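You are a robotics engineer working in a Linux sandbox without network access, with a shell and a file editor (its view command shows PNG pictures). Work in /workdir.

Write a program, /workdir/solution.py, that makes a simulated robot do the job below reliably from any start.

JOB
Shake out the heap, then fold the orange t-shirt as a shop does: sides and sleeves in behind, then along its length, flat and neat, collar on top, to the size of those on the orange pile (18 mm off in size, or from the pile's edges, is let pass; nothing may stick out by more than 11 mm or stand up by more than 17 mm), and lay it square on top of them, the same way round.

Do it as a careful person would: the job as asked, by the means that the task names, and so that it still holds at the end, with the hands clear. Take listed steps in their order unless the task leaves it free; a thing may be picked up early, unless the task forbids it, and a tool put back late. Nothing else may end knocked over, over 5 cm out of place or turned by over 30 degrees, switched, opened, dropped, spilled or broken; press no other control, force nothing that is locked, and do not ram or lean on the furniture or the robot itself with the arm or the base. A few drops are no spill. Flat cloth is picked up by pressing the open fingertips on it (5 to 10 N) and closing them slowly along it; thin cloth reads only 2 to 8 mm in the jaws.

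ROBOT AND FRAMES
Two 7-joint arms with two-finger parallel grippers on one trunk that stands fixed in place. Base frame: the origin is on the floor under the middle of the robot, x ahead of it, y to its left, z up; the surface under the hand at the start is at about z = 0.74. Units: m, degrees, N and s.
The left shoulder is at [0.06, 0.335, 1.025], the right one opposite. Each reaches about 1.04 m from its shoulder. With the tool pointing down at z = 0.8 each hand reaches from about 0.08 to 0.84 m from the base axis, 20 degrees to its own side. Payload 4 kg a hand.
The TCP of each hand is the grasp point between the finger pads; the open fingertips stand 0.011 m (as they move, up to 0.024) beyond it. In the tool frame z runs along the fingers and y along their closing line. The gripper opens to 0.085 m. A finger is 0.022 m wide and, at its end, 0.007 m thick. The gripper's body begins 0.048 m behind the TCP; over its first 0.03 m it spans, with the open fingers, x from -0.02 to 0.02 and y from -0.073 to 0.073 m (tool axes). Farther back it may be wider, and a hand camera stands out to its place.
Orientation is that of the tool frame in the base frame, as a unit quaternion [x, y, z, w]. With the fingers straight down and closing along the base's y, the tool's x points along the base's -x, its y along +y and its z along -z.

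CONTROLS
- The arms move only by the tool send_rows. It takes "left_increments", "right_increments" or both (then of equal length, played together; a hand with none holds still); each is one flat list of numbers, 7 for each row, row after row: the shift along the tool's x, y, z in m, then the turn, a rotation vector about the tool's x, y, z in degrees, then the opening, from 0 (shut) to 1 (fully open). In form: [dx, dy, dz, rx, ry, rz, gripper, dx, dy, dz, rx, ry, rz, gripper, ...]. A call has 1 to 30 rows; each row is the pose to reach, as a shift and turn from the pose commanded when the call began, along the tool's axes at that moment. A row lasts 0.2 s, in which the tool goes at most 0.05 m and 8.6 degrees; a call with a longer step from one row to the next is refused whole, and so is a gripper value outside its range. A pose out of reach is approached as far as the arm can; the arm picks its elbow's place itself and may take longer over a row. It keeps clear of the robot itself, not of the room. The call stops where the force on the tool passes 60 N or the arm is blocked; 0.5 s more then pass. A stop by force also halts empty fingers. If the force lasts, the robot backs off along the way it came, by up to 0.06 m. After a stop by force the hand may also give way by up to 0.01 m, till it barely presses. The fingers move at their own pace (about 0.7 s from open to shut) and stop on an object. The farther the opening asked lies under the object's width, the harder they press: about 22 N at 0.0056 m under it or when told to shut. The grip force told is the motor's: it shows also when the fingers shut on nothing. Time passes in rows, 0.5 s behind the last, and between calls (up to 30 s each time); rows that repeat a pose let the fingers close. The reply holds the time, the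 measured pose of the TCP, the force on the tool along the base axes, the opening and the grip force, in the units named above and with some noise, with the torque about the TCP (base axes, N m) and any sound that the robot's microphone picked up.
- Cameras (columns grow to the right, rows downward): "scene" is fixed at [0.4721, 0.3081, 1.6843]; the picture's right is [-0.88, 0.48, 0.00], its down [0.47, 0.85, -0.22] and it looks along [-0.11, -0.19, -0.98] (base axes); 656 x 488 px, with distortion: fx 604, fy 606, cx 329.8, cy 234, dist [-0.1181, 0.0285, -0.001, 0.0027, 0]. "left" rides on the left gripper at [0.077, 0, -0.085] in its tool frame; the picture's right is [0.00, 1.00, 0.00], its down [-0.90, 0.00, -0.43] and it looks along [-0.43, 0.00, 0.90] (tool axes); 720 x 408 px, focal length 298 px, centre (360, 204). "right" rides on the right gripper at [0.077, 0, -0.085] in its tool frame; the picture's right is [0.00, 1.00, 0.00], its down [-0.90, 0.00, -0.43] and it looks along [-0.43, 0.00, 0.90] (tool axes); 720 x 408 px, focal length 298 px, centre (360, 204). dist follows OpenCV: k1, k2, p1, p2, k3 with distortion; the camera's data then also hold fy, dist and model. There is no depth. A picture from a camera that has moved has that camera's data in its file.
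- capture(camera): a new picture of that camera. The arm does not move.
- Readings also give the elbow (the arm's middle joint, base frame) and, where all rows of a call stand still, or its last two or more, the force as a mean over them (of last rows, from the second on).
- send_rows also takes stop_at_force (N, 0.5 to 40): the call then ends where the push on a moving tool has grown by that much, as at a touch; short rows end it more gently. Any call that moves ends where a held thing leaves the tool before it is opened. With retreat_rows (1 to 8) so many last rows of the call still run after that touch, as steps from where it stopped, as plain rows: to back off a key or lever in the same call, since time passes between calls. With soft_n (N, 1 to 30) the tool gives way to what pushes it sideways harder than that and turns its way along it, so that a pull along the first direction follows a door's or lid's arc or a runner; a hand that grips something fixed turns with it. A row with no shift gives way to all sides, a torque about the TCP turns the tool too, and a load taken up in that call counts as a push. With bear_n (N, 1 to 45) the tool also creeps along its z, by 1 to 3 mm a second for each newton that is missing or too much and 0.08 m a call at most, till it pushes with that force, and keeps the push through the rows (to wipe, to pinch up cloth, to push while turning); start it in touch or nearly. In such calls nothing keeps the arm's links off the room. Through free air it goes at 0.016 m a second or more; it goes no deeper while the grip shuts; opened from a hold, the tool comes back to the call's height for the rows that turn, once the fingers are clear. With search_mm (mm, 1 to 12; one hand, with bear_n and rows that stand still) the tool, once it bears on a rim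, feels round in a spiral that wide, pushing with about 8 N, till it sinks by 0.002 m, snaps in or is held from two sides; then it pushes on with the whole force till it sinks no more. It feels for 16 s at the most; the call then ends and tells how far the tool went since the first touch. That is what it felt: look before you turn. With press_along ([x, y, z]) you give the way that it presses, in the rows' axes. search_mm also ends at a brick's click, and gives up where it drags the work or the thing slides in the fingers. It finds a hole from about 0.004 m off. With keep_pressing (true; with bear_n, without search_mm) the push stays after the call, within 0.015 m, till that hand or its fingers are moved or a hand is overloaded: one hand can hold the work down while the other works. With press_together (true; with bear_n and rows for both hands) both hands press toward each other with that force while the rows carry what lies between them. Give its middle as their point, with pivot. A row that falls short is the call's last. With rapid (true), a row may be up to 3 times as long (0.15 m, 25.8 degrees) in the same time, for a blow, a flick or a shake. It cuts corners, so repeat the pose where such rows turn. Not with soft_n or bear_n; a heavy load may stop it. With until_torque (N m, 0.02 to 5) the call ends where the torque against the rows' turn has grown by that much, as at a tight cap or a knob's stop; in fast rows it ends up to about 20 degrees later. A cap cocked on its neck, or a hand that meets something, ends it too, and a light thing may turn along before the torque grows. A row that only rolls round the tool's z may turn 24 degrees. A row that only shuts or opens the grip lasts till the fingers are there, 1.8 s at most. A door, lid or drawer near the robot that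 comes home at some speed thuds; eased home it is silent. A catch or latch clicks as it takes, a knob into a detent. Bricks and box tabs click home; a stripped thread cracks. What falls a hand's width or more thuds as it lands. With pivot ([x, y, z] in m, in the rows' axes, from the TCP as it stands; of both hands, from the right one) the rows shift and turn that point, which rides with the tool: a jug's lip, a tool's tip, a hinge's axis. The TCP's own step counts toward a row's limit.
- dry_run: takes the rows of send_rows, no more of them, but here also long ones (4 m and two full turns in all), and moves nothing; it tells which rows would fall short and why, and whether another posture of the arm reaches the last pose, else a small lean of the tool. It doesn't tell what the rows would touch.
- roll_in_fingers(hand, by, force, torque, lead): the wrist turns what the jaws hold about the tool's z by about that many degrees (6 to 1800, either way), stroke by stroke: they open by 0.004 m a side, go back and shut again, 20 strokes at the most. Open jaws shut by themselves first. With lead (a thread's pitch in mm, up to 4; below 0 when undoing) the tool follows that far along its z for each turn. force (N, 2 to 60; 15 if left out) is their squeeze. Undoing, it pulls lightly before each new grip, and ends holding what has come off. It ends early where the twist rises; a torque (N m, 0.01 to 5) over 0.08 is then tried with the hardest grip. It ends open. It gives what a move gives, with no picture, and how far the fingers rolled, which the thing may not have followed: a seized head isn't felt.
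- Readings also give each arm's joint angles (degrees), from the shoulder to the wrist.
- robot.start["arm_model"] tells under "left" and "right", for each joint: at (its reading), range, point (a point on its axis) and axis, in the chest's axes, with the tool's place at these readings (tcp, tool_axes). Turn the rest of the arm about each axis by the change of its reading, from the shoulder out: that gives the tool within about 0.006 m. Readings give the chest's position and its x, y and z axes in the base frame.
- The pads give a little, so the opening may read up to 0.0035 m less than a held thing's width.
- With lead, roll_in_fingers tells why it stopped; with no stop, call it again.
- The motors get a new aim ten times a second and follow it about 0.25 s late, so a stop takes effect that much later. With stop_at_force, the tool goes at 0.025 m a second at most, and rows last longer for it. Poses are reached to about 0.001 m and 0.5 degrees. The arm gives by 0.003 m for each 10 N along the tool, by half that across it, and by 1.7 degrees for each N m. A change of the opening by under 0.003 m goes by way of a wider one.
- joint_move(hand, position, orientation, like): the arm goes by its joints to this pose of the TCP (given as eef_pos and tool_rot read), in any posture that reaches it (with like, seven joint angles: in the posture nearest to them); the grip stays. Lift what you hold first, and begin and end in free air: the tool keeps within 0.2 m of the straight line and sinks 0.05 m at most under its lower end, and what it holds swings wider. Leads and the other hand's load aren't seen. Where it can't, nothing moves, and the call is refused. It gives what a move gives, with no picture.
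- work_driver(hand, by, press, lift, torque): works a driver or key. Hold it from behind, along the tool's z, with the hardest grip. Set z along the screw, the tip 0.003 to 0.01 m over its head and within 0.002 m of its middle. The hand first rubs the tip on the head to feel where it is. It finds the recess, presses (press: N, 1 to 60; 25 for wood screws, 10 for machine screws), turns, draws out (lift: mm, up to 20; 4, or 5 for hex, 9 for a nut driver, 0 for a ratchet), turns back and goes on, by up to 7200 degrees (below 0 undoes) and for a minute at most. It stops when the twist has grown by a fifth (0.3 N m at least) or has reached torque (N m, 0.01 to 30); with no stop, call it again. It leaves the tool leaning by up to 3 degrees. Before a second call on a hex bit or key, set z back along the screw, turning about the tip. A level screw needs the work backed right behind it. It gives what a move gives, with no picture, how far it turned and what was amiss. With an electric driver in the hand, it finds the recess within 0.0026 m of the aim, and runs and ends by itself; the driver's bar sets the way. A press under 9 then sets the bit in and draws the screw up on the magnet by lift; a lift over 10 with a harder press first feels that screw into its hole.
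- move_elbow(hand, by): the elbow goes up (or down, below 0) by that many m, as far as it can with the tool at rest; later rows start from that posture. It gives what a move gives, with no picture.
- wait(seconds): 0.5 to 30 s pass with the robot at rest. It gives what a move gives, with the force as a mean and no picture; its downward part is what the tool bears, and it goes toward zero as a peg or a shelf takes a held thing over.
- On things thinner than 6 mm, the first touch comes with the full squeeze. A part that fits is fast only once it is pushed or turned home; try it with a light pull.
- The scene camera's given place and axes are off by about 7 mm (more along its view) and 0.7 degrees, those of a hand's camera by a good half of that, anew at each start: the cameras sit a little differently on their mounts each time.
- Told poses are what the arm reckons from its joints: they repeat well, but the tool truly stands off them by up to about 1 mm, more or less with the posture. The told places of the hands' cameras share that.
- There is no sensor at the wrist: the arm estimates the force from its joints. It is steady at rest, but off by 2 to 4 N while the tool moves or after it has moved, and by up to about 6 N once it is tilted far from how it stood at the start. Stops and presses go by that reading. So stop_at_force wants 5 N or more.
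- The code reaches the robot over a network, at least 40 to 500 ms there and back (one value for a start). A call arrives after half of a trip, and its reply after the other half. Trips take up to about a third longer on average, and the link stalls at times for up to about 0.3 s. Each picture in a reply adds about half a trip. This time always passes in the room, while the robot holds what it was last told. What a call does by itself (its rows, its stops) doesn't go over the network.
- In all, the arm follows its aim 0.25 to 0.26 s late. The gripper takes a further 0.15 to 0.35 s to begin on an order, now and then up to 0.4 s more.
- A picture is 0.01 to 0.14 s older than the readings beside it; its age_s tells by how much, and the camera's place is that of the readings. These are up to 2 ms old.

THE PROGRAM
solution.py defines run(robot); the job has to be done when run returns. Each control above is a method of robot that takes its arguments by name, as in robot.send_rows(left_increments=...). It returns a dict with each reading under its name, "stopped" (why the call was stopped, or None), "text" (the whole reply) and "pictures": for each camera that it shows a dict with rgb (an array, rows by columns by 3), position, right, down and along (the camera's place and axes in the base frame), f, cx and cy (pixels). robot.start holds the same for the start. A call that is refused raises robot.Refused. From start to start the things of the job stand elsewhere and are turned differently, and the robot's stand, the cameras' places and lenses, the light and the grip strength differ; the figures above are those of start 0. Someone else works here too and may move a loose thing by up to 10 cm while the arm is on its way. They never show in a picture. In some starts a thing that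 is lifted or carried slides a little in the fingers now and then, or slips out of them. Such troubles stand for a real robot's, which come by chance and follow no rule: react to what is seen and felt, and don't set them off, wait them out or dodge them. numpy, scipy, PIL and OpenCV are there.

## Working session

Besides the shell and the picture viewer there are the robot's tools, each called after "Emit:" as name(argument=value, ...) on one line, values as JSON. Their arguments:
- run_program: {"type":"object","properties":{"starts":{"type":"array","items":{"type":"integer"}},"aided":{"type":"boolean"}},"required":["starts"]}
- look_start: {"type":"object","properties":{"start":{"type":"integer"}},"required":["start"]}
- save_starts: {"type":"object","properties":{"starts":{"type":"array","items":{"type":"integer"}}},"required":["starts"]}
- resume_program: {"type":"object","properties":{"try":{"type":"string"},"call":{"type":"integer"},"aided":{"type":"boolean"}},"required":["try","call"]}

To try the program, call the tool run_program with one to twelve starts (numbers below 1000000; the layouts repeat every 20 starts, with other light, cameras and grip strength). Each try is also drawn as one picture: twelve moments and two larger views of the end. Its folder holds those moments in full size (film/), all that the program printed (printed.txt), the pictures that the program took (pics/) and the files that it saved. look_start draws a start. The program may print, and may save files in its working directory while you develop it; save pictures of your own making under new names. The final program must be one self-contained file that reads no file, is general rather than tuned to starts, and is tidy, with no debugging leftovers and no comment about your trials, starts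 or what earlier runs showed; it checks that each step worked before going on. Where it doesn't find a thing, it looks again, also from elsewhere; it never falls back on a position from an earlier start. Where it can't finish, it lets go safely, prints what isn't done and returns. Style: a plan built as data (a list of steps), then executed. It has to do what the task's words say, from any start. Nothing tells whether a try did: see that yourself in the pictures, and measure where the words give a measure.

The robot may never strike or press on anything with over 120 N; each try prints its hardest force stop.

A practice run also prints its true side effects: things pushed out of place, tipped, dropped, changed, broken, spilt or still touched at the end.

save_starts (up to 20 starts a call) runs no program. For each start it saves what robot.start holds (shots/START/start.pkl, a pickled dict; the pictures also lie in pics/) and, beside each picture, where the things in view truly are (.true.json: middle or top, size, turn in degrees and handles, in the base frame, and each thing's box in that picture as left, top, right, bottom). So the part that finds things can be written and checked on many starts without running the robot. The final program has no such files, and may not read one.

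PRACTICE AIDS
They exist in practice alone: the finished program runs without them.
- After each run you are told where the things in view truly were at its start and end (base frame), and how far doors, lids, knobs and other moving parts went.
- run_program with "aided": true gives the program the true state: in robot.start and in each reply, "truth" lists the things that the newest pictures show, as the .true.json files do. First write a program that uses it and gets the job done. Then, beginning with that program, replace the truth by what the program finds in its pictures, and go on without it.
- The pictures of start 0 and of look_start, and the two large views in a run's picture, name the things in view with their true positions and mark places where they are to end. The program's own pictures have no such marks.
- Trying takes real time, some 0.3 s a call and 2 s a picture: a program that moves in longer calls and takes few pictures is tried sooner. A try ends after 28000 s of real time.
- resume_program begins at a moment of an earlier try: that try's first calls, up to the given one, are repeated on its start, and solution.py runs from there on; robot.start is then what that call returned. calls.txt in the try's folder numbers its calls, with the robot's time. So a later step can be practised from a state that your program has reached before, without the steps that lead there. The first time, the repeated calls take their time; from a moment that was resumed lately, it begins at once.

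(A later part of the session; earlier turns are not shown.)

```bash
cd /workdir; ls -la dev dev/core; cat dev/b.sh
```

```text
dev:
total 168
drwxr-xr-x 3 agent agent  4096 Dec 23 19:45 .
drwxr-xr-x 9 agent agent  4096 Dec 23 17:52 ..
-rw-r--r-- 1 agent agent   211 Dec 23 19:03 b.sh
drwxr-xr-x 2 agent agent  4096 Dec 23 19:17 core
-rw-r--r-- 1 agent agent   848 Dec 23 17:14 e1.py
-rw-r--r-- 1 agent agent  1023 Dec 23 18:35 e10.py
-rw-r--r-- 1 agent agent  1529 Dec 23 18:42 e11.py
-rw-r--r-- 1 agent agent   976 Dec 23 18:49 e12.py
-rw-r--r-- 1 agent agent  1800 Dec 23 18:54 e13.py
-rw-r--r-- 1 agent agent  1211 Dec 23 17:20 e2.py
-rw-r--r-- 1 agent agent  2043 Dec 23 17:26 e3.py
-rw-r--r-- 1 agent agent  1761 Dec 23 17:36 e4.py
-rw-r--r-- 1 agent agent   735 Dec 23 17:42 e5.py
-rw-r--r-- 1 agent agent  1880 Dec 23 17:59 e6.py
-rw-r--r-- 1 agent agent   901 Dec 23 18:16 e7.py
-rw-r--r-- 1 agent agent  1223 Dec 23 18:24 e8.py
-rw-r--r-- 1 agent agent  1846 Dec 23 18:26 e9.py
-rw-r--r-- 1 agent agent   865 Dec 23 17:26 kin.py
-rw-r--r-- 1 agent agent  5148 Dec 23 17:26 lib0.py
-rw-r--r-- 1 agent agent  7962 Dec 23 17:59 lib1.py
-rw-r--r-- 1 agent agent 10064 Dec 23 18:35 lib2.py
-rw-r--r-- 1 agent agent   369 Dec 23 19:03 m1.py
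-rw-r--r-- 1 agent agent  1930 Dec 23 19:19 m2.py
-rw-r--r-- 1 agent agent   940 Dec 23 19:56 m3.py
-rw-r--r-- 1 agent agent   725 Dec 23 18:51 mix.py
-rwxr-xr-x 1 agent agent   122 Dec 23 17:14 mk.sh
-rw-r--r-- 1 agent agent  4757 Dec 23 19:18 mock.py
-rw-r--r-- 1 agent agent   976 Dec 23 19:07 mont.py
-rw-r--r-- 1 agent agent   775 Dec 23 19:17 pv.py
-rw-r--r-- 1 agent agent   928 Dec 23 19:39 seq.py
-rw-r--r-- 1 agent agent   722 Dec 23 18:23 show.py
-rw-r--r-- 1 agent agent   662 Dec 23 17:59 t6.py
-rw-r--r-- 1 agent agent   325 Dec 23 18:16 t7.py
-rw-r--r-- 1 agent agent  1835 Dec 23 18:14 vis.py
-rw-r--r-- 1 agent agent   733 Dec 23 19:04 x1.py
-rw-r--r-- 1 agent agent   299 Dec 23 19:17 x2.py
-rw-r--r-- 1 agent agent    74 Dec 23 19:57 x3.py

dev/core:
total 56
drwxr-xr-x 2 agent agent  4096 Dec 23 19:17 .
drwxr-xr-x 3 agent agent  4096 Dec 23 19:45 ..
-rw-r--r-- 1 agent agent  9161 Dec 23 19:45 a_arms.py
-rw-r--r-- 1 agent agent  8563 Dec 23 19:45 b_eye.py
-rw-r--r-- 1 agent agent  6635 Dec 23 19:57 c_1cloth.py
-rw-r--r-- 1 agent agent 10223 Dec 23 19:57 c_2job.py
-rw-r--r-- 1 agent agent  2702 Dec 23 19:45 dbg.py
#!/bin/bash
# b.sh exp.py : core + dev hooks + experiment -> solution.py
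cd /workdir/dev; cat core/[a-c]_*.py core/dbg.py "$@" > /workdir/solution.py; python3 -m py_compile /workdir/solution.py && echo ok; date
```

```bash
cd /workdir/dev; cat core/a_arms.py core/c_1cloth.py
```

```text
"""Shake out a heaped t-shirt, fold it as a shop does and lay it square on the pile."""
from contextlib import suppress
from dataclasses import dataclass, replace

import cv2
import numpy as np
from scipy import ndimage
from scipy.optimize import least_squares
from scipy.spatial.transform import Rotation
from scipy.stats import theilslopes

HANDS = ("left", "right")
SHOULDER = {"left": np.array([0.06, 0.335, 1.025]), "right": np.array([0.06, -0.335, 1.025])}
UPPER_ARM, FOREARM, WRIST_TO_TIP = 0.421, 0.314, 0.332
TCP_TO_TIP = 0.022
TIP_TO_CAMERA = np.array([0.077, 0.0, -0.107])
HALF_JAW = 0.0425
TABLE = 0.74
UP = np.array([0.0, 0.0, 1.0])
UPRIGHT = Rotation.identity()


class Trouble(Exception):
    """A step did not work."""


def vec(*values):
    return np.array(values, float)


def unit(v):
    return np.asarray(v, float) / (np.linalg.norm(v) + 1e-12)


def left_of(v):
    return vec(-v[1], v[0])


def heading(degrees):
    return vec(np.cos(np.radians(degrees)), np.sin(np.radians(degrees)))


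def bearing(v):
    return np.degrees(np.arctan2(v[1], v[0]))


def above(xy, height):
    return vec(xy[0], xy[1], TABLE + height)


def flat(xy):
    return vec(xy[0], xy[1], 0.0)


def pointing(way, degrees):
    """The lean that swings the fingertips from straight down toward `way`."""
    return Rotation.from_rotvec(np.radians(degrees) * np.cross(unit(flat(way)), UP))


# ---------------------------------------------------------------- the arms

@dataclass
class Pose:
    """The shut fingertips' place; the tool's turn about the vertical, its lean and its opening."""
    tip: np.ndarray
    yaw: float
    lean: Rotation
    grip: float

    @property
    def rot(self):
        return self.lean * Rotation.from_euler("z", self.yaw, degrees=True) * Rotation.from_quat([0, 1, 0, 0])

    @property
    def tcp(self):
        return self.tip - TCP_TO_TIP * self.rot.apply(UP)

    def toward(self, other, part):
        lean = self.lean * Rotation.from_rotvec(part * (self.lean.inv() * other.lean).as_rotvec())
        return Pose(self.tip + part * (other.tip - self.tip), self.yaw + part * (other.yaw - self.yaw),
                    lean, self.grip + part * (other.grip - self.grip))


def stretch(hand, tip, axis):
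    """How far the wrist is from the shoulder, and how far it is bent with the elbow up."""
    wrist = tip - WRIST_TO_TIP * axis - SHOULDER[hand]
    reach = np.linalg.norm(wrist)
    out = wrist / reach
    along = (UPPER_ARM ** 2 - FOREARM ** 2 + reach ** 2) / (2 * reach)
    elbow = along * out + np.sqrt(max(0.0, UPPER_ARM ** 2 - along ** 2)) * unit(UP - out * out[2])
    return reach, np.degrees(np.arccos(np.clip(unit(wrist - elbow) @ axis, -1, 1)))


def least_lean(hand, tip, start=UPRIGHT, way=None, farthest=0.7):
    """The least further lean, outward or toward `way`, with which the arm reaches `tip` at ease."""
    out = (tip - SHOULDER[hand])[:2]
    way = out if way is None else way * np.sign(way @ out)
    sense = -1 if stretch(hand, tip, start.apply(-UP))[0] < 0.31 else 1
    for degrees in range(0, 75 * sense, sense):
        lean = pointing(way, degrees) * start
        reach, bend = stretch(hand, tip, lean.apply(-UP))
        if 0.31 <= reach <= farthest and bend <= 105:
            return lean
    raise Trouble(f"the {hand} hand cannot reach {np.round(tip, 2)}")


def level_lean(hand, tip, yaw):
    """The least lean that keeps both fingertips at the same height."""
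    return least_lean(hand, tip, way=heading(yaw))


def nearest_yaw(closing, near):
    """The yaw nearest to `near` at which the jaws close along `closing`."""
    return (bearing(closing) - near) % 180 + near - 90


class Arms:
    """Moves the hands through legs. A leg gives, for each hand, the fields of Pose that change."""
    EASY_JOINTS = {"left": [-10, 25, 10, 60, 0, 95, -70], "right": [50, 25, 15, 80, -10, 75, 60]}

    def __init__(self, robot):
        self.robot = robot
        self.reply = robot.start
        self.pose = {}
        for hand in HANDS:
            width = self.width(hand)
            self.measure(hand, -90.0, min(1.0, width / (2 * HALF_JAW)) if width > 0.015 else 0.0)

    def measure(self, hand, near_yaw, grip):
        rot = Rotation.from_quat(self.reply[hand + "_tool_rot"])
        axis = rot.apply(UP)
        lean = pointing(axis[:2], np.degrees(np.arccos(np.clip(-axis[2], -1, 1))))
        yaw = (bearing((lean.inv() * rot).apply([-1, 0, 0])) - near_yaw + 180) % 360 + near_yaw - 180
        self.pose[hand] = Pose(np.array(self.reply[hand + "_eef_pos"]) + TCP_TO_TIP * axis, yaw, lean, grip)

    def tip(self, hand):
        return self.pose[hand].tip.copy()

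    def width(self, hand):
        return self.reply[hand + "_gripper_width"]

    def holds(self, hand):
        return self.pose[hand].grip == 0 and self.width(hand) > 0.0007

    def check_hold(self, hands):
        for hand in hands:
            if not self.holds(hand):
                raise Trouble(f"the {hand} hand has no cloth in it")

    def rows(self, legs, step, turn):
        """Cuts the legs into rows, each a Pose for every hand that moves."""
        now = {hand: self.pose[hand] for hand in HANDS if any(hand in leg for leg in legs)}
        rows = []
        for leg in legs:
            goal, count = {}, leg.get("rows", 1)
            for hand, pose in now.items():
                change = dict(leg.get(hand, {}))
                if "tip" in change and "lean" not in change:
                    change["lean"] = least_lean(hand, change["tip"])
                goal[hand] = replace(pose, **change)
                swing = np.degrees((pose.lean.inv() * goal[hand].lean).magnitude())
                angle = np.hypot(abs(goal[hand].yaw - pose.yaw), swing) + 0.3 * min(swing, abs(goal[hand].yaw - pose.yaw))
                way = np.linalg.norm(goal[hand].tip - pose.tip) + TCP_TO_TIP * np.radians(swing)
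                count = max(count, int(np.ceil(way / leg.get("step", step))), int(np.ceil(angle / turn)))
            rows += [{hand: now[hand].toward(goal[hand], k / count) for hand in now} for k in range(1, count + 1)]
            now = goal
        return rows

    def send(self, rows, **options):
        """One call of send_rows. Tells whether the hands came to its last row."""
        increments = {}
        for hand in rows[0]:
            origin, back = self.pose[hand].tcp, self.pose[hand].rot.inv()
            increments[hand + "_increments"] = [
                float(value) for row in rows for value in
                (*back.apply(row[hand].tcp - origin), *(back * row[hand].rot).as_rotvec(degrees=True), row[hand].grip)]
        self.reply = self.robot.send_rows(**increments, **options)
        arrived = not self.reply["stopped"]
        for hand, goal in rows[-1].items():
            self.measure(hand, (self.pose[hand].yaw + goal.yaw) / 2, goal.grip)
            arrived = arrived and np.linalg.norm(self.tip(hand) - goal.tip) < 0.015
        if arrived and "bear_n" not in options:
            self.pose.update(rows[-1])
        return arrived

    def move(self, *legs, step=0.048, turn=8.2, **options):
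        """Plays the legs. After a stop in mid-air with the cloth still in hand it goes on, twice at most."""
        rows, stops = self.rows(legs, step, turn), 0
        while rows:
            part, rows = rows[:30], rows[30:]
            held = [hand for hand in part[0] if self.holds(hand) and all(row[hand].grip == 0 for row in part)]
            arrived = self.send(part, **options)
            self.check_hold(held)
            if not arrived:
                stops += 1
                if stops > 2 or not held or not self.reply["stopped"]:
                    raise Trouble(f"a move fell short ({self.reply['stopped'] or 'out of reach'})")
                gaps = [sum(np.linalg.norm(row[hand].tip - self.tip(hand)) for hand in row) for row in part]
                rest = part[int(np.argmin(gaps)):] + rows
                rows = self.rows([{hand: vars(pose) for hand, pose in rest[0].items()}], step / 2, turn) + rest[1:]

    def ease(self, hand):
        """Brings an empty arm that has wound itself up back into its usual posture."""
        joints = self.reply[hand + "_joint angles"]
        if joints[1] > 0 and abs(joints[2] - self.EASY_JOINTS[hand][2]) < 60:
            return
        goal = Pose(above((0.5, 0.45 if hand == "left" else -0.1), 0.35), -90.0, UPRIGHT, self.pose[hand].grip)
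        with suppress(self.robot.Refused):
            self.reply = self.robot.joint_move(hand=hand, position=goal.tcp.tolist(),
                                               orientation=goal.rot.as_quat().tolist(), like=self.EASY_JOINTS[hand])
            self.measure(hand, goal.yaw, goal.grip)

    def camera_at(self, hand, xy, height, yaw=-90.0, tipped=14):
        """The change that puts the hand's camera over `xy`, with the open fingers out of its way."""
        lean = start = pointing(heading(yaw + 180), tipped)
        for _ in range(3):
            tip = above(xy, height) - Pose(None, yaw, lean, 1.0).rot.apply(TIP_TO_CAMERA)
            lean = least_lean(hand, tip, start)
        return dict(tip=tip, yaw=yaw, lean=lean, grip=1.0)


# ---------------------------------------------------------------- handling cloth

FINGER_WIDTH = 0.022
NIP_OPENING = 0.45
NIP_HALF = NIP_OPENING * HALF_JAW
YAW_RANGE = {"left": (-290, -55), "right": (-250, 0)}


@dataclass
class Bite:
    """A place on the cloth's edge and the way out there; how much to take; how far the jaws may be turned off it."""
    edge: np.ndarray
    outward: np.ndarray
    depth: float = 0.028
    play: float = 15.0


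def touching(hand, spot, yaw, play):
    """The easiest pose within `play` of `yaw` in which both fingertips touch a level surface at `spot`."""
    choices = {}
    for turn in np.linspace(-play, play, 13):
        try:
            lean = level_lean(hand, spot, yaw + turn)
        except Trouble:
            continue
        angle, axis = lean.magnitude(), lean.apply(-UP)
        if angle < 1.0 and YAW_RANGE[hand][0] <= yaw + turn <= YAW_RANGE[hand][1]:
            corner = min(1.0, 4 * angle) * FINGER_WIDTH / 2 * (np.cos(angle) * unit(flat(axis)) + np.sin(angle) * UP)
            choices[np.degrees(angle) + abs(turn) * (0.25 + 25 / play)] = Pose(spot + corner, yaw + turn, lean, NIP_OPENING)
    if not choices:
        raise Trouble(f"the {hand} hand cannot touch the table at {np.round(spot[:2], 2)}")
    return choices[min(choices)]


def stand_off(pose):
    """A pose over this one, drawn back if the hand leans: there the other arm is passed low."""
    return replace(pose, tip=pose.tip + 0.06 * UP - 0.12 * flat(pose.lean.apply(-UP)))


class Hands(Arms):
    """Takes up, shakes and lets go of cloth."""

    def __init__(self, robot):
        super().__init__(robot)
        self.outer_finger = {}

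    def holding(self):
        return [hand for hand in HANDS if self.holds(hand)]

    def span(self):
        return np.linalg.norm(self.tip("left") - self.tip("right"))

    def aim(self, hand, bite, tilt):
        """The pose of the open jaws on the table at a bite, and the way to the outer finger."""
        near = np.clip(bearing(bite.edge - SHOULDER[hand][:2]) - 180, -200, -100)
        yaw = nearest_yaw(bite.outward, near)
        pose = touching(hand, above(bite.edge + (NIP_HALF - bite.depth) * bite.outward, 0), yaw, bite.play)
        outward = heading(bearing(bite.outward) + pose.yaw - yaw)
        return replace(pose, lean=pointing(-outward, tilt) * pose.lean), outward

    def nip(self, bites, force=7.0, tilt=0.0, start=0.012):
        """Presses the open fingertips on the cloth. The inner finger stays put while the outer one sweeps the edge to it."""
        poses, outward = {}, {}
        for hand, bite in bites.items():
            poses[hand], outward[hand] = self.aim(hand, bite, tilt)
            self.outer_finger[hand] = np.sign(poses[hand].rot.apply([0, 1, 0])[:2] @ outward[hand])
        poses = {hand: replace(pose, tip=pose.tip + start * UP) for hand, pose in poses.items()}
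        self.move({hand: vars(stand_off(pose)) for hand, pose in poses.items()},
                  *({hand: vars(replace(pose, tip=pose.tip + up * UP)) for hand, pose in poses.items()} for up in (0.04, 0)))
        shut = {hand: dict(tip=self.tip(hand) - NIP_HALF * flat(outward[hand]), lean=self.pose[hand].lean, grip=0.0)
                for hand in bites}
        self.send(self.rows([{"rows": 4}, {"rows": 4, **shut}, {"rows": 2}], 0.04, 8), bear_n=force)
        self.check_hold(bites)

    def shifted(self, hand, by):
        return dict(tip=self.tip(hand) + by, lean=self.pose[hand].lean)

    def shake(self, by=0.06, times=2):
        hands = self.holding()
        self.move(*({hand: self.shifted(hand, -drop * UP) for hand in hands} for drop in (by, 0) * times),
                  step=0.14, rapid=True)

    def release(self, hands, sweep=0.012):
        """Opens with the inner finger at rest, so that the outer one strokes the edge flat, and lifts."""
        outward = {hand: unit(flat(self.pose[hand].rot.apply([0, self.outer_finger[hand], 0]))) for hand in hands}
        away = {hand: (NIP_HALF + sweep) * outward[hand] for hand in hands}
        self.move({"rows": 4, **{hand: {**self.shifted(hand, NIP_HALF * outward[hand]), "grip": NIP_OPENING} for hand in hands}},
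                  {"rows": 2, **{hand: self.shifted(hand, away[hand] + 0.003 * UP) for hand in hands}},
                  {hand: self.shifted(hand, away[hand] + 0.09 * UP) for hand in hands})

    def turn_over(self, ends, leans, rows=10, stroke=0.045):
        """Carries the held edge over to `ends` as a page is turned, opens, and strokes the edge down."""
        starts = {hand: self.pose[hand] for hand in ends}

        def leg(part, on=0.0, up=0.0, **more):
            changes = {}
            for hand, start in starts.items():
                way = ends[hand] - start.tip
                tip = (start.tip + way * (part / 2 + (1 - np.cos(np.pi * part)) / 4) + on * unit(flat(way))
                       + (up + 0.4 * np.linalg.norm(way) * np.sin(np.pi * part)) * UP)
                lean = start.toward(replace(start, lean=leans[hand]), part).lean
                changes[hand] = dict(tip=tip, lean=least_lean(hand, tip, lean), **more)
            return changes

        self.move(*(leg(k / rows) for k in range(1, rows + 1)))
        self.move(leg(1, 0, 0.003, grip=0.25), {"rows": 3}, {"rows": 4, **leg(1, stroke, 0.001)}, leg(1, stroke + 0.01, 0.04))
        self.move({hand: vars(stand_off(self.pose[hand])) for hand in ends})

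    def pull_taut(self, most):
        """Parts the hands until the cloth between them pulls, and gives the span with a little slack."""
        apart = unit(self.tip("left") - self.tip("right")) * max(0.0, most - self.span()) / 2
        self.send(self.rows([{"left": dict(tip=self.tip("left") + apart), "right": dict(tip=self.tip("right") - apart)}], 0.006, 8),
                  stop_at_force=6)
        self.check_hold(HANDS)
        return self.span() - 0.012


class Pair:
    """Poses of two hands that hold the ends of one edge of the cloth and keep it from twisting."""

    def __init__(self, hands, span):
        self.span = span
        turn = bearing(hands.tip("left") - hands.tip("right")) - 90
        self.yaw = {hand: hands.pose[hand].yaw - turn for hand in HANDS}

    def at(self, frame, along, height, level=False):
        leg = {}
        for hand, side in zip(HANDS, (1, -1)):
            yaw = np.clip(self.yaw[hand] + bearing(frame.along), *YAW_RANGE[hand])
            leg[hand] = dict(tip=above(frame.world(along, side * self.span / 2), height), yaw=yaw)
            if level:
                leg[hand] = {**vars(touching(hand, leg[hand]["tip"], yaw, 24)), "grip": 0.0}
        return leg
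```

```bash
cd /workdir/dev; cat core/b_eye.py
```

```text
# ---------------------------------------------------------------- seeing

CELL = 0.002
GRID = np.stack(np.meshgrid(np.arange(0.08, 1.0, CELL), np.arange(-0.4, 0.78, CELL), indexing="ij"), -1)
OPEN_FINGER = np.array([(180, 230), (280, 230), (280, 310), (240, 408), (0, 408), (0, 300), (110, 290)])
MOUNT_SCATTER = np.array([0.004, 0.004, 0.006, 0.007, 0.007, 0.007])
SHEET_HEIGHT = 0.004


class Photo:
    """A hand camera's picture. Its tones are log red/green, green/blue and brightness against the bare table."""

    def __init__(self, picture):
        self.camera = picture
        light = np.log(cv2.GaussianBlur(picture["rgb"].astype(np.float32), (0, 0), 0.7) + 4)
        tone = np.dstack([light[..., 0] - light[..., 1], light[..., 1] - light[..., 2], light[..., 0]])
        near_fingers = np.zeros(tone.shape[:2], np.uint8)
        for finger in OPEN_FINGER, OPEN_FINGER * [-1, 1] + [tone.shape[1], 0]:
            cv2.fillPoly(near_fingers, [finger.astype(np.int32)], 1)
        plain = tone[(near_fingers == 0) & (tone[..., 0] + tone[..., 1] < 0.6)]
        self.tone = tone - np.median(plain[plain[:, 2] >= np.median(plain[:, 2])], axis=0)
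        fingers = (near_fingers > 0) & (self.tone[..., 2] < -0.8) & ~is_orange(self.tone)
        self.free = ~ndimage.binary_dilation(ndimage.binary_opening(fingers), iterations=5)

    def pixels(self, points, mount):
        """The rows and columns of points of the base frame. `mount` is how far the camera sits shifted and turned."""
        camera = self.camera
        axes = np.array([camera["right"], camera["down"], camera["along"]])
        local = ((points - camera["position"]) @ axes.T - mount[:3]) @ Rotation.from_rotvec(mount[3:]).as_matrix()
        scale = camera["f"] / np.maximum(local[..., 2], 1e-3)
        return camera["cy"] - 0.5 + scale * local[..., 1], camera["cx"] - 0.5 + scale * local[..., 0]


def is_orange(tone):
    return (tone[..., 0] > 0.24) & (tone[..., 1] > 0.25) & (tone[..., 2] > -1.7)


def widened(mask, by):
    return ndimage.distance_transform_edt(~mask) * CELL <= by if mask.any() else mask


def fit_line(points):
    """Slope and offset of the line that most of the points follow."""
    if len(points) < 8:
        raise Trouble("an edge of the shirt is not where it should be")
    return np.array(theilslopes(points[:, 1], points[:, 0], method="joint")[:2])


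@dataclass
class Frame:
    """A place on the table, with a direction along it; across is to its left."""
    origin: np.ndarray
    along: np.ndarray

    @property
    def across(self):
        return left_of(self.along)

    def world(self, along, across):
        return self.origin + along * self.along + across * self.across

    def local(self, xy):
        return (xy - self.origin) @ np.array([self.along, self.across]).T


class TopView:
    """Hand camera pictures laid onto a level plane, as maps over GRID."""

    def __init__(self, height):
        self.points = np.dstack([GRID, np.full(GRID.shape[:2], TABLE + height)])
        self.tone = np.zeros(self.points.shape, np.float32)
        self.seen = np.zeros(GRID.shape[:2], bool)

    def add(self, photo, mount):
        row, column = (np.clip(v, -9, 9999).astype(np.float32) for v in photo.pixels(self.points, mount))
        new = (cv2.remap(photo.free.astype(np.uint8), column, row, cv2.INTER_NEAREST) > 0) & ~self.seen
        self.tone[new] = cv2.remap(photo.tone, column, row, cv2.INTER_LINEAR, borderMode=cv2.BORDER_REPLICATE)[new]
        self.seen |= new

    def patches(self, within=True):
        """The separate pieces of orange cloth, the largest first."""
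        orange = ndimage.binary_closing(ndimage.binary_opening(is_orange(self.tone) & within), iterations=2)
        labels, count = ndimage.label(ndimage.binary_fill_holes(orange))
        sizes = np.bincount(labels.ravel(), minlength=count + 1)[1:] * CELL ** 2
        return [Patch(self, labels == k + 1) for k in np.argsort(-sizes) if sizes[k] > 0.003]

    def border(self, axis, start, end, strip):
        """The first straight edge that crosses `strip` of the other axis, going from `start` toward `end`."""
        ticks, others = (GRID[:, 0, 0], GRID[0, :, 1])[::1 - 2 * axis]
        tone, seen = (np.swapaxes(a, 0, axis)[:, (others > strip[0]) & (others < strip[1])] for a in (self.tone, self.seen))
        steps = np.abs(tone[4:] - tone[:-4]).sum(axis=2) * (seen[4:] & seen[:-4])
        strength, ticks = np.median(steps, axis=1), ticks[2:-2]
        found = ticks[(strength > 0.15) & ((ticks - start) * (ticks - end) < 0)]
        return found[np.argmin(abs(found - start))] + np.sign(end - start) * 2 * CELL if len(found) else end


class Patch:
    """One piece of cloth as seen from above."""

    def __init__(self, view, mask):
        self.view, self.mask = view, mask
        self.points = GRID[mask]
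        self.area = len(self.points) * CELL ** 2
        contour = max(cv2.findContours(mask.astype(np.uint8), cv2.RETR_EXTERNAL, cv2.CHAIN_APPROX_NONE)[0], key=len)
        self.outline = GRID[contour[:, 0, 1], contour[:, 0, 0]]
        self.out_of_sight = GRID[ndimage.binary_dilation(mask, iterations=3) & ~view.seen]
        tone = view.tone[mask]
        self.lettering = self.points[(tone[:, 0] < 0.3) & (tone[:, 1] < 0.1) & (tone[:, 2] < -0.7)]

    def tip(self, way):
        return self.outline[np.argmax(self.outline @ way)]

    def ends(self):
        """The two points that lie farthest apart, the right one first."""
        way = max((heading(degrees) for degrees in range(0, 180, 3)), key=lambda v: np.ptp(self.outline @ v))
        return self.tip(-way), self.tip(way)

    def outward(self, tip):
        return unit(tip - self.points[np.linalg.norm(self.points - tip, axis=1) < 0.05].mean(axis=0))

    def edge(self, frame, way, low, high):
        """The outermost points toward `way` (along, across in the frame), over a stretch of the other axis."""
        axis = int(abs(way[1]))
        local = frame.local(self.points)
        slices = (local[abs(local[:, 1 - axis] - at) < 1.5 * CELL] for at in np.arange(low, high, 2 * CELL))
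        return np.array([part[np.argmax(part @ way)] for part in slices if len(part)]).reshape(-1, 2)

    def box(self, way):
        """The frame at the middle of the smallest box round it, along the side nearest to `way`, and its size."""
        angle = cv2.minAreaRect(self.outline.astype(np.float32) * 1000)[2]
        frame = Frame(vec(0, 0), max((heading(angle + 90 * k) for k in range(4)), key=lambda v: v @ way))
        local = frame.local(self.outline)
        return Frame(frame.world(*(local.min(axis=0) + local.max(axis=0)) / 2), frame.along), np.ptp(local, axis=0) + CELL

    def hem(self, way):
        """The frame at the middle of a straight hem at the end toward `way`, along the shirt, and the hem's width."""
        corners = [self.tip(way + side * left_of(way)) for side in (1, -1)]
        frame = Frame(np.mean(corners, axis=0), left_of(unit(corners[0] - corners[1])))
        width = np.linalg.norm(corners[0] - corners[1])
        if not 0.30 < width < 0.39:
            return None
        end = self.edge(frame, vec(-1, 0), -0.45 * width, 0.45 * width)
        sides = np.vstack([self.edge(frame, vec(0, side), 0.02, 0.17) for side in (1, -1)])
        if np.ptp(end[:, 0]) > 0.025 or np.abs(abs(sides[:, 1]) - width / 2).max() > 0.035:
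            return None
        return frame, width


def fit_mount(photos, shirt):
    """How the camera sits on its mount: so that its pictures of the spread shirt's outline agree best."""
    rim = GRID[widened(shirt.mask, 0.012) & widened(~shirt.mask, 0.012)]
    points = np.column_stack([rim, np.full(len(rim), TABLE + SHEET_HEIGHT)])
    maps = [cv2.GaussianBlur(np.clip(photo.tone[..., :2].sum(axis=2), 0.25, 0.75), (0, 0), 2.0) for photo in photos]
    weights = np.array([ndimage.map_coordinates(1.0 * ndimage.binary_erosion(photo.free, iterations=10),
                                                photo.pixels(points, np.zeros(6)), order=0) for photo in photos])

    def misfit(scaled):
        mount = (scaled - 1) * MOUNT_SCATTER
        seen = np.array([ndimage.map_coordinates(image, photo.pixels(points, mount), order=1, mode="nearest")
                         for photo, image in zip(photos, maps)])
        mean = (seen * weights).sum(axis=0) / np.maximum(weights.sum(axis=0), 1)
        return np.concatenate([((seen - mean) * weights).ravel(), 0.08 * (scaled - 1)])

    return (least_squares(misfit, np.ones(6), loss="soft_l1", f_scale=0.1, diff_step=0.01).x - 1) * MOUNT_SCATTER
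```

```bash
cd /workdir/dev; cat core/c_2job.py; cat core/dbg.py; cat x3.py; cat x2.py
```

```text
# ---------------------------------------------------------------- the job

AHEAD = vec(1, 0)
PILE_TOP = 0.04
PARK = {"right": dict(tip=above((0.47, -0.28), 0.25), yaw=-130.0, grip=NIP_OPENING)}


class Job:
    def __init__(self, robot):
        self.robot = robot
        self.hands = Hands(robot)
        self.mount = np.zeros(6)
        self.mount_known = False
        self.pile = self.pile_size = None
        self.lane = self.lane_width = None
        self.shirt = None

    # ---- looking

    def photo(self, xy, height, yaw):
        for hand in HANDS:
            self.hands.ease(hand)
        self.hands.move({"left": self.hands.camera_at("left", xy, height, yaw), **PARK})
        return Photo(self.robot.capture(camera="left")["pictures"]["left"])

    def find(self, choose, plane, viewpoints):
        """Looks from one viewpoint after the other until `choose` finds a patch that has been seen all round."""
        view, patch = TopView(plane), None
        for viewpoint in viewpoints:
            view.add(self.photo(*viewpoint), self.mount)
            patch = choose(view)
            if patch and len(patch.out_of_sight) < 12:
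                break
        if patch is None:
            raise Trouble("the cloth is not in sight")
        return patch

    def find_pile(self):
        def folded(view):
            for patch in view.patches(GRID[..., 1] < 0.25):
                size = patch.box(AHEAD)[1]
                if len(patch.lettering) > 100 and patch.area > 0.82 * size.prod() and 0.17 < min(size) and max(size) < 0.3:
                    return patch

        guess = self.pile.origin if self.pile else vec(0.44, -0.05)
        offsets = (0, 0.06), (0.12, 0.06), (-0.08, -0.04), (0.05, 0.15)
        patch = self.find(folded, PILE_TOP - 0.004, [(guess + offset, 0.44, -180) for offset in offsets])
        self.pile, self.pile_size = patch.box(patch.points.mean(axis=0) - patch.lettering.mean(axis=0))

    def look(self, along=0.3, height=0.56, plane=SHEET_HEIGHT):
        """The shirt as it lies now."""
        off_pile = np.any(abs(self.pile.local(GRID)) > self.pile_size / 2 + 0.018, axis=-1)

        def in_lane(view):
            return max(view.patches(off_pile), default=None, key=lambda patch: np.sum(abs(self.lane.local(patch.points)[:, 1]) < 0.2))

        offsets = (0, 0.06), (0, -0.1), (0.12, 0.16), (0.0, -0.22)
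        self.shirt = self.find(in_lane, plane, [(self.lane.world(along + a, c), height, -90) for a, c in offsets])
        return self.shirt

    def survey(self):
        """Finds the pile, and the free lane of table between it and whatever stands on the left."""
        view = TopView(0)
        view.add(self.photo((0.51, 0.5), 0.56, -90), self.mount)
        near = view.border(0, 0.40, 0.2, (0.28, 0.58))
        left = view.border(1, 0.47, 0.68, (near + 0.03, near + 0.25))
        self.find_pile()
        beside = GRID[np.all(abs(self.pile.local(GRID)) < self.pile_size / 2 + 0.015, axis=-1)]
        right = max(beside[beside[:, 0] < max(near + 0.25, self.pile.origin[0]), 1])
        self.lane = Frame(vec(near, min((left + right) / 2, right + 0.28)), AHEAD)
        self.lane_width = 2 * (left - self.lane.origin[1])

    def calibrate(self):
        if not self.mount_known:
            viewpoints = (0.42, 0.05, 0.56, -90), (0.33, 0.0, 0.4, -180), (0.3, -0.05, 0.56, -270)
            photos = [self.photo(self.lane.world(along, across), height, yaw) for along, across, height, yaw in viewpoints]
            self.mount, self.mount_known = fit_mount(photos, self.shirt), True

    # ---- shaking out

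    def tip_bite(self, tip):
        return Bite(tip, self.shirt.outward(tip), depth=0.034, play=90)

    def draw_out(self):
        """Shakes the shirt out from the left hand and lays it down in a line, toward the left."""
        hands, lane = self.hands, self.lane
        hands.move({"left": dict(tip=hands.tip("left") + 0.1 * UP), **PARK},
                   {"left": dict(tip=above(lane.world(0.4, -0.14), 0.58), yaw=-180.0)})
        hands.shake(0.07)
        hands.move({"left": dict(tip=above(lane.world(0.49, -0.21), 0.5))},
                   {"left": dict(tip=above(lane.world(0.15, 0.2), 0.03))})
        hands.release(["left"])

    def lay_toward_robot(self):
        """Shakes the shirt out between both hands and lays it down with the held edge nearest."""
        hands, lane = self.hands, self.lane
        pair = Pair(hands, hands.span() - 0.005)
        hands.move({hand: dict(tip=hands.tip(hand) + 0.12 * UP) for hand in HANDS}, pair.at(lane, 0.36, 0.5))
        pair.span = min(hands.pull_taut(min(pair.span + 0.12, 0.58)), self.lane_width - 0.04)
        hands.move(pair.at(lane, 0.36, 0.5))
        hands.shake()
        hands.move(pair.at(lane, 0.53, 0.46), {"rows": 2}, pair.at(lane, 0.53, 0.42), pair.at(lane, 0.17, 0.06),
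                   pair.at(lane, 0.08, 0.012))
        hands.release(HANDS)

    def spread(self):
        """Hangs the shirt from its ends, then from what hung lowest, until it lands with a straight hem."""
        right, left = self.shirt.ends()
        for _ in range(4):
            self.hands.nip({"left": self.tip_bite(left), "right": self.tip_bite(right)})
            self.lay_toward_robot()
            shirt = self.look()
            if shirt.hem(AHEAD):
                return True
            left, right, lowest = (shirt.tip(way) for way in (vec(-0.5, 1), vec(-0.5, -1), AHEAD))
            if np.linalg.norm(lowest - left) < np.linalg.norm(lowest - right):
                left = lowest
            else:
                right = lowest
        return False

    def shake_out(self):
        """Ends with the shirt face down and its hem farthest. Each round swaps its left and right, which turns it over."""
        self.look()
        for _ in range(8):
            self.hands.nip({"left": self.tip_bite(self.shirt.ends()[0])})
            self.draw_out()
            right, left = self.look().ends()
            if np.linalg.norm(left - right) > 0.47 and self.spread() and len(self.shirt.lettering) < 80:
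                return
        raise Trouble("the shirt does not come out face down")

    def corner_bite(self, frame, side, **how):
        """A bite across a side edge, at the end where the frame has its origin."""
        across = np.median(self.shirt.edge(frame, vec(0, side), 0.008, 0.03)[:, 1])
        inside = across - side * 0.02
        along = np.median(self.shirt.edge(frame, vec(-1, 0), inside - 0.015, inside + 0.015)[:, 0])
        return Bite(frame.world(along + 0.012, across), side * frame.across, **how)

    def lay_flat(self):
        """Lifts the shirt by the corners of its hem and lays it down again, collar and sleeves first.

        The sleeves droop to the side that was underneath, so the shirt first touches down on its other side.
        """
        hands, lane = self.hands, self.lane
        self.calibrate()
        hem = self.look().hem(AHEAD)
        if not hem:
            raise Trouble("the hem does not lie straight")
        hands.nip({hand: self.corner_bite(hem[0], side, play=10) for hand, side in zip(HANDS, (-1, 1))}, force=10, tilt=8)
        pair = Pair(hands, hands.span() + 0.005)
        hands.move({hand: dict(tip=hands.tip(hand) + vec(-0.02, 0, 0.12)) for hand in HANDS}, pair.at(lane, 0.38, 0.54))
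        hands.shake()
        end = max(0.5, 0.72 - lane.origin[0])
        hands.move(pair.at(lane, 0.38, 0.48), pair.at(lane, 0.1, 0.2), {"rows": 4}, pair.at(lane, 0.14, 0.4), pair.at(lane, 0.14, 0.53))
        hands.move(pair.at(lane, end - 0.52, 0.51), {"rows": 5}, pair.at(lane, end - 0.48, 0.45), pair.at(lane, end - 0.27, 0.24),
                   pair.at(lane, end - 0.1, 0.05, level=True), pair.at(lane, end, 0.006, level=True))
        hands.release(HANDS)
        self.look()

    # ---- folding

    def spine(self, sides, half_width=0.0):
        """The frame from the hem toward the collar: midway between two side edges, or `half_width` inside one."""
        shirt = self.shirt
        frame = Frame(vec(shirt.tip(AHEAD)[0], shirt.points[:, 1].mean()), -AHEAD)
        for _ in range(3):
            lines = [fit_line(shirt.edge(frame, vec(0, side), 0.05, 0.25)) - vec(0, side * half_width) for side in sides]
            slope, offset = np.mean(lines, axis=0)
            frame = Frame(frame.world(0, offset), unit(frame.along + slope * frame.across))
            frame.origin = frame.world(np.median(shirt.edge(frame, vec(-1, 0), -0.08, 0.08)[:, 0]), 0)
        return frame

    def fold_side(self, side, frame):
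        """Turns one side over by its sleeve and the corner of its hem. Side 1 is the robot's right."""
        hands, shirt, half = self.hands, self.shirt, self.pile_size[1] / 2
        outward = side * frame.across
        sleeve = frame.world(*np.median(shirt.edge(frame, vec(0, side), 0.335, 0.36), axis=0))
        if side > 0:
            bites = {"left": Bite(sleeve, outward), "right": self.corner_bite(frame, side, depth=0.024, play=15)}
        else:
            bites = {"left": self.corner_bite(frame, side, depth=0.024), "right": Bite(sleeve, outward, depth=0.036, play=85)}
        hands.nip(bites, force=8, tilt=5)
        ends = {}
        for hand in HANDS:
            along, across = frame.local(hands.tip(hand)[:2])
            ends[hand] = above(frame.world(along, side * (2 * half + 0.003) - across), 0.012)
        hands.turn_over(ends, {"left": pointing(outward, 40), "right": UPRIGHT if side > 0 else hands.pose["right"].lean})

    def fold_sides(self):
        self.fold_side(1, self.spine((1, -1)))
        self.look()
        self.fold_side(-1, self.spine((1,), self.pile_size[1] / 2))
        self.look()

    def let_go(self):
        held = self.hands.holding()
        if len(held) == 2:
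            self.hands.move(*({hand: dict(tip=above(self.hands.tip(hand), 0.08)) for hand in held},))
        for hand in held:
            self.hands.move({hand: dict(tip=above(self.lane.world(0.25, 0.1 if hand == "left" else -0.12), 0.06))})
        self.hands.move({hand: dict(grip=NIP_OPENING) for hand in HANDS}, {"rows": 3},
                        {hand: dict(tip=above(self.hands.tip(hand), max(0.15, self.hands.tip(hand)[2] - TABLE))) for hand in HANDS})


# ---------------------------------------------------------------- development hooks
import os, pickle, time, traceback
T0 = time.time()
def say(*a):
    with open("log.txt", "a") as f: print(*a, file=f)
class Spy:
    def __init__(s, robot): s.r = robot; s.start = robot.start; s.Refused = robot.Refused; s.n = 0; s.last = robot.start; s.truth = robot.start.get("truth"); s.calls = 0
    def __getattr__(s, name):
        def call(**kw):
            import sys
            rep = getattr(s.r, name)(**kw); s.calls += 1
            names = [f.name for f in traceback.extract_stack()[:-1] if f.name not in ("call", "send", "move", "<module>", "run", "picture", "photo", "find", "_run_code", "_run_module_as_main", "main", "<listcomp>", "<lambda>", "_run")]
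            if name == "capture":
                s.n += 1; s.truth = rep.get("truth")
                if "Mock" not in type(s.r).__name__:
                    pickle.dump({"pic": rep["pictures"][kw["camera"]], "truth": s.truth, "state": {k: v for k, v in s.last.items() if k not in ("pictures", "truth")}}, open(f"cap_{s.n:03d}_{kw['camera']}_{(names or [0])[-1]}.pkl", "wb"))
                t = next((t for t in s.truth or [] if t["name"] == "orange t-shirt"), None)
                say(f"#{s.calls} cap {s.n} {kw['camera']} {'/'.join(names[-3:])}", f"open {t['lies_open']} top {t['top_z']}" if t and "lies_open" in t else "")
            else:
                s.last = rep
                say(f"#{s.calls} r{time.time()-T0:.0f} t{rep['t']:.0f} {'/'.join(names[-3:])} " + " ".join(f"{h[0].upper()}{np.round(rep[h+'_eef_pos'],3).tolist()} w{rep[h+'_gripper_width']*1000:.1f} F{np.linalg.norm(rep[h+'_force']):.0f}" for h in HANDS if h + "_increments" in kw or kw.get("hand") == h), ("STOP " + rep["stopped"][:110]) if rep["stopped"] else "", *[l[:200] for l in rep["text"].split("\n") if "out of reach" in l])
            return rep
        return call
def run(robot):
    try: main(Spy(robot))
    except Exception as e:
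        say(traceback.format_exc()); print("EXC", repr(e)[:100])
def state(j): say("STATE", dict(lane=j.lane.origin.round(4).tolist(), lw=round(float(j.lane_width), 3), pile=j.pile.origin.round(4).tolist(), pa=j.pile.along.round(4).tolist(), ps=j.pile_size.round(4).tolist(), mount=j.mount.round(5).tolist()))
def restore(robot, d):
    j = Job(robot); j.lane = Frame(vec(*d["lane"]), AHEAD); j.lane_width = d["lw"]; j.pile = Frame(vec(*d["pile"]), vec(*d["pa"])); j.pile_size = vec(*d["ps"]); j.mount = vec(*d["mount"]); j.mount_known = True
    return j
S15 = dict(lane=[0.218, 0.336], lw=0.56, pile=[0.3996, -0.0767], pa=[0.9864, 0.1644], ps=[0.2331, 0.2111], mount=[-0.0045, 0.002, 0.0024, -0.001, -0.0016, -0.0042])
def main(robot):
    j = restore(robot, S15); j.look()
    j.fold_sides()
def main(robot):
    j = Job(robot); j.survey(); say("lane", j.lane, j.lane_width, j.pile, j.pile_size)
    for k in range(3):
        try:
            j.shake_out(); j.lay_flat(); say("mount", j.mount.round(4).tolist()); break
        except Trouble as e:
            say("TROUBLE", e); j.let_go()
```

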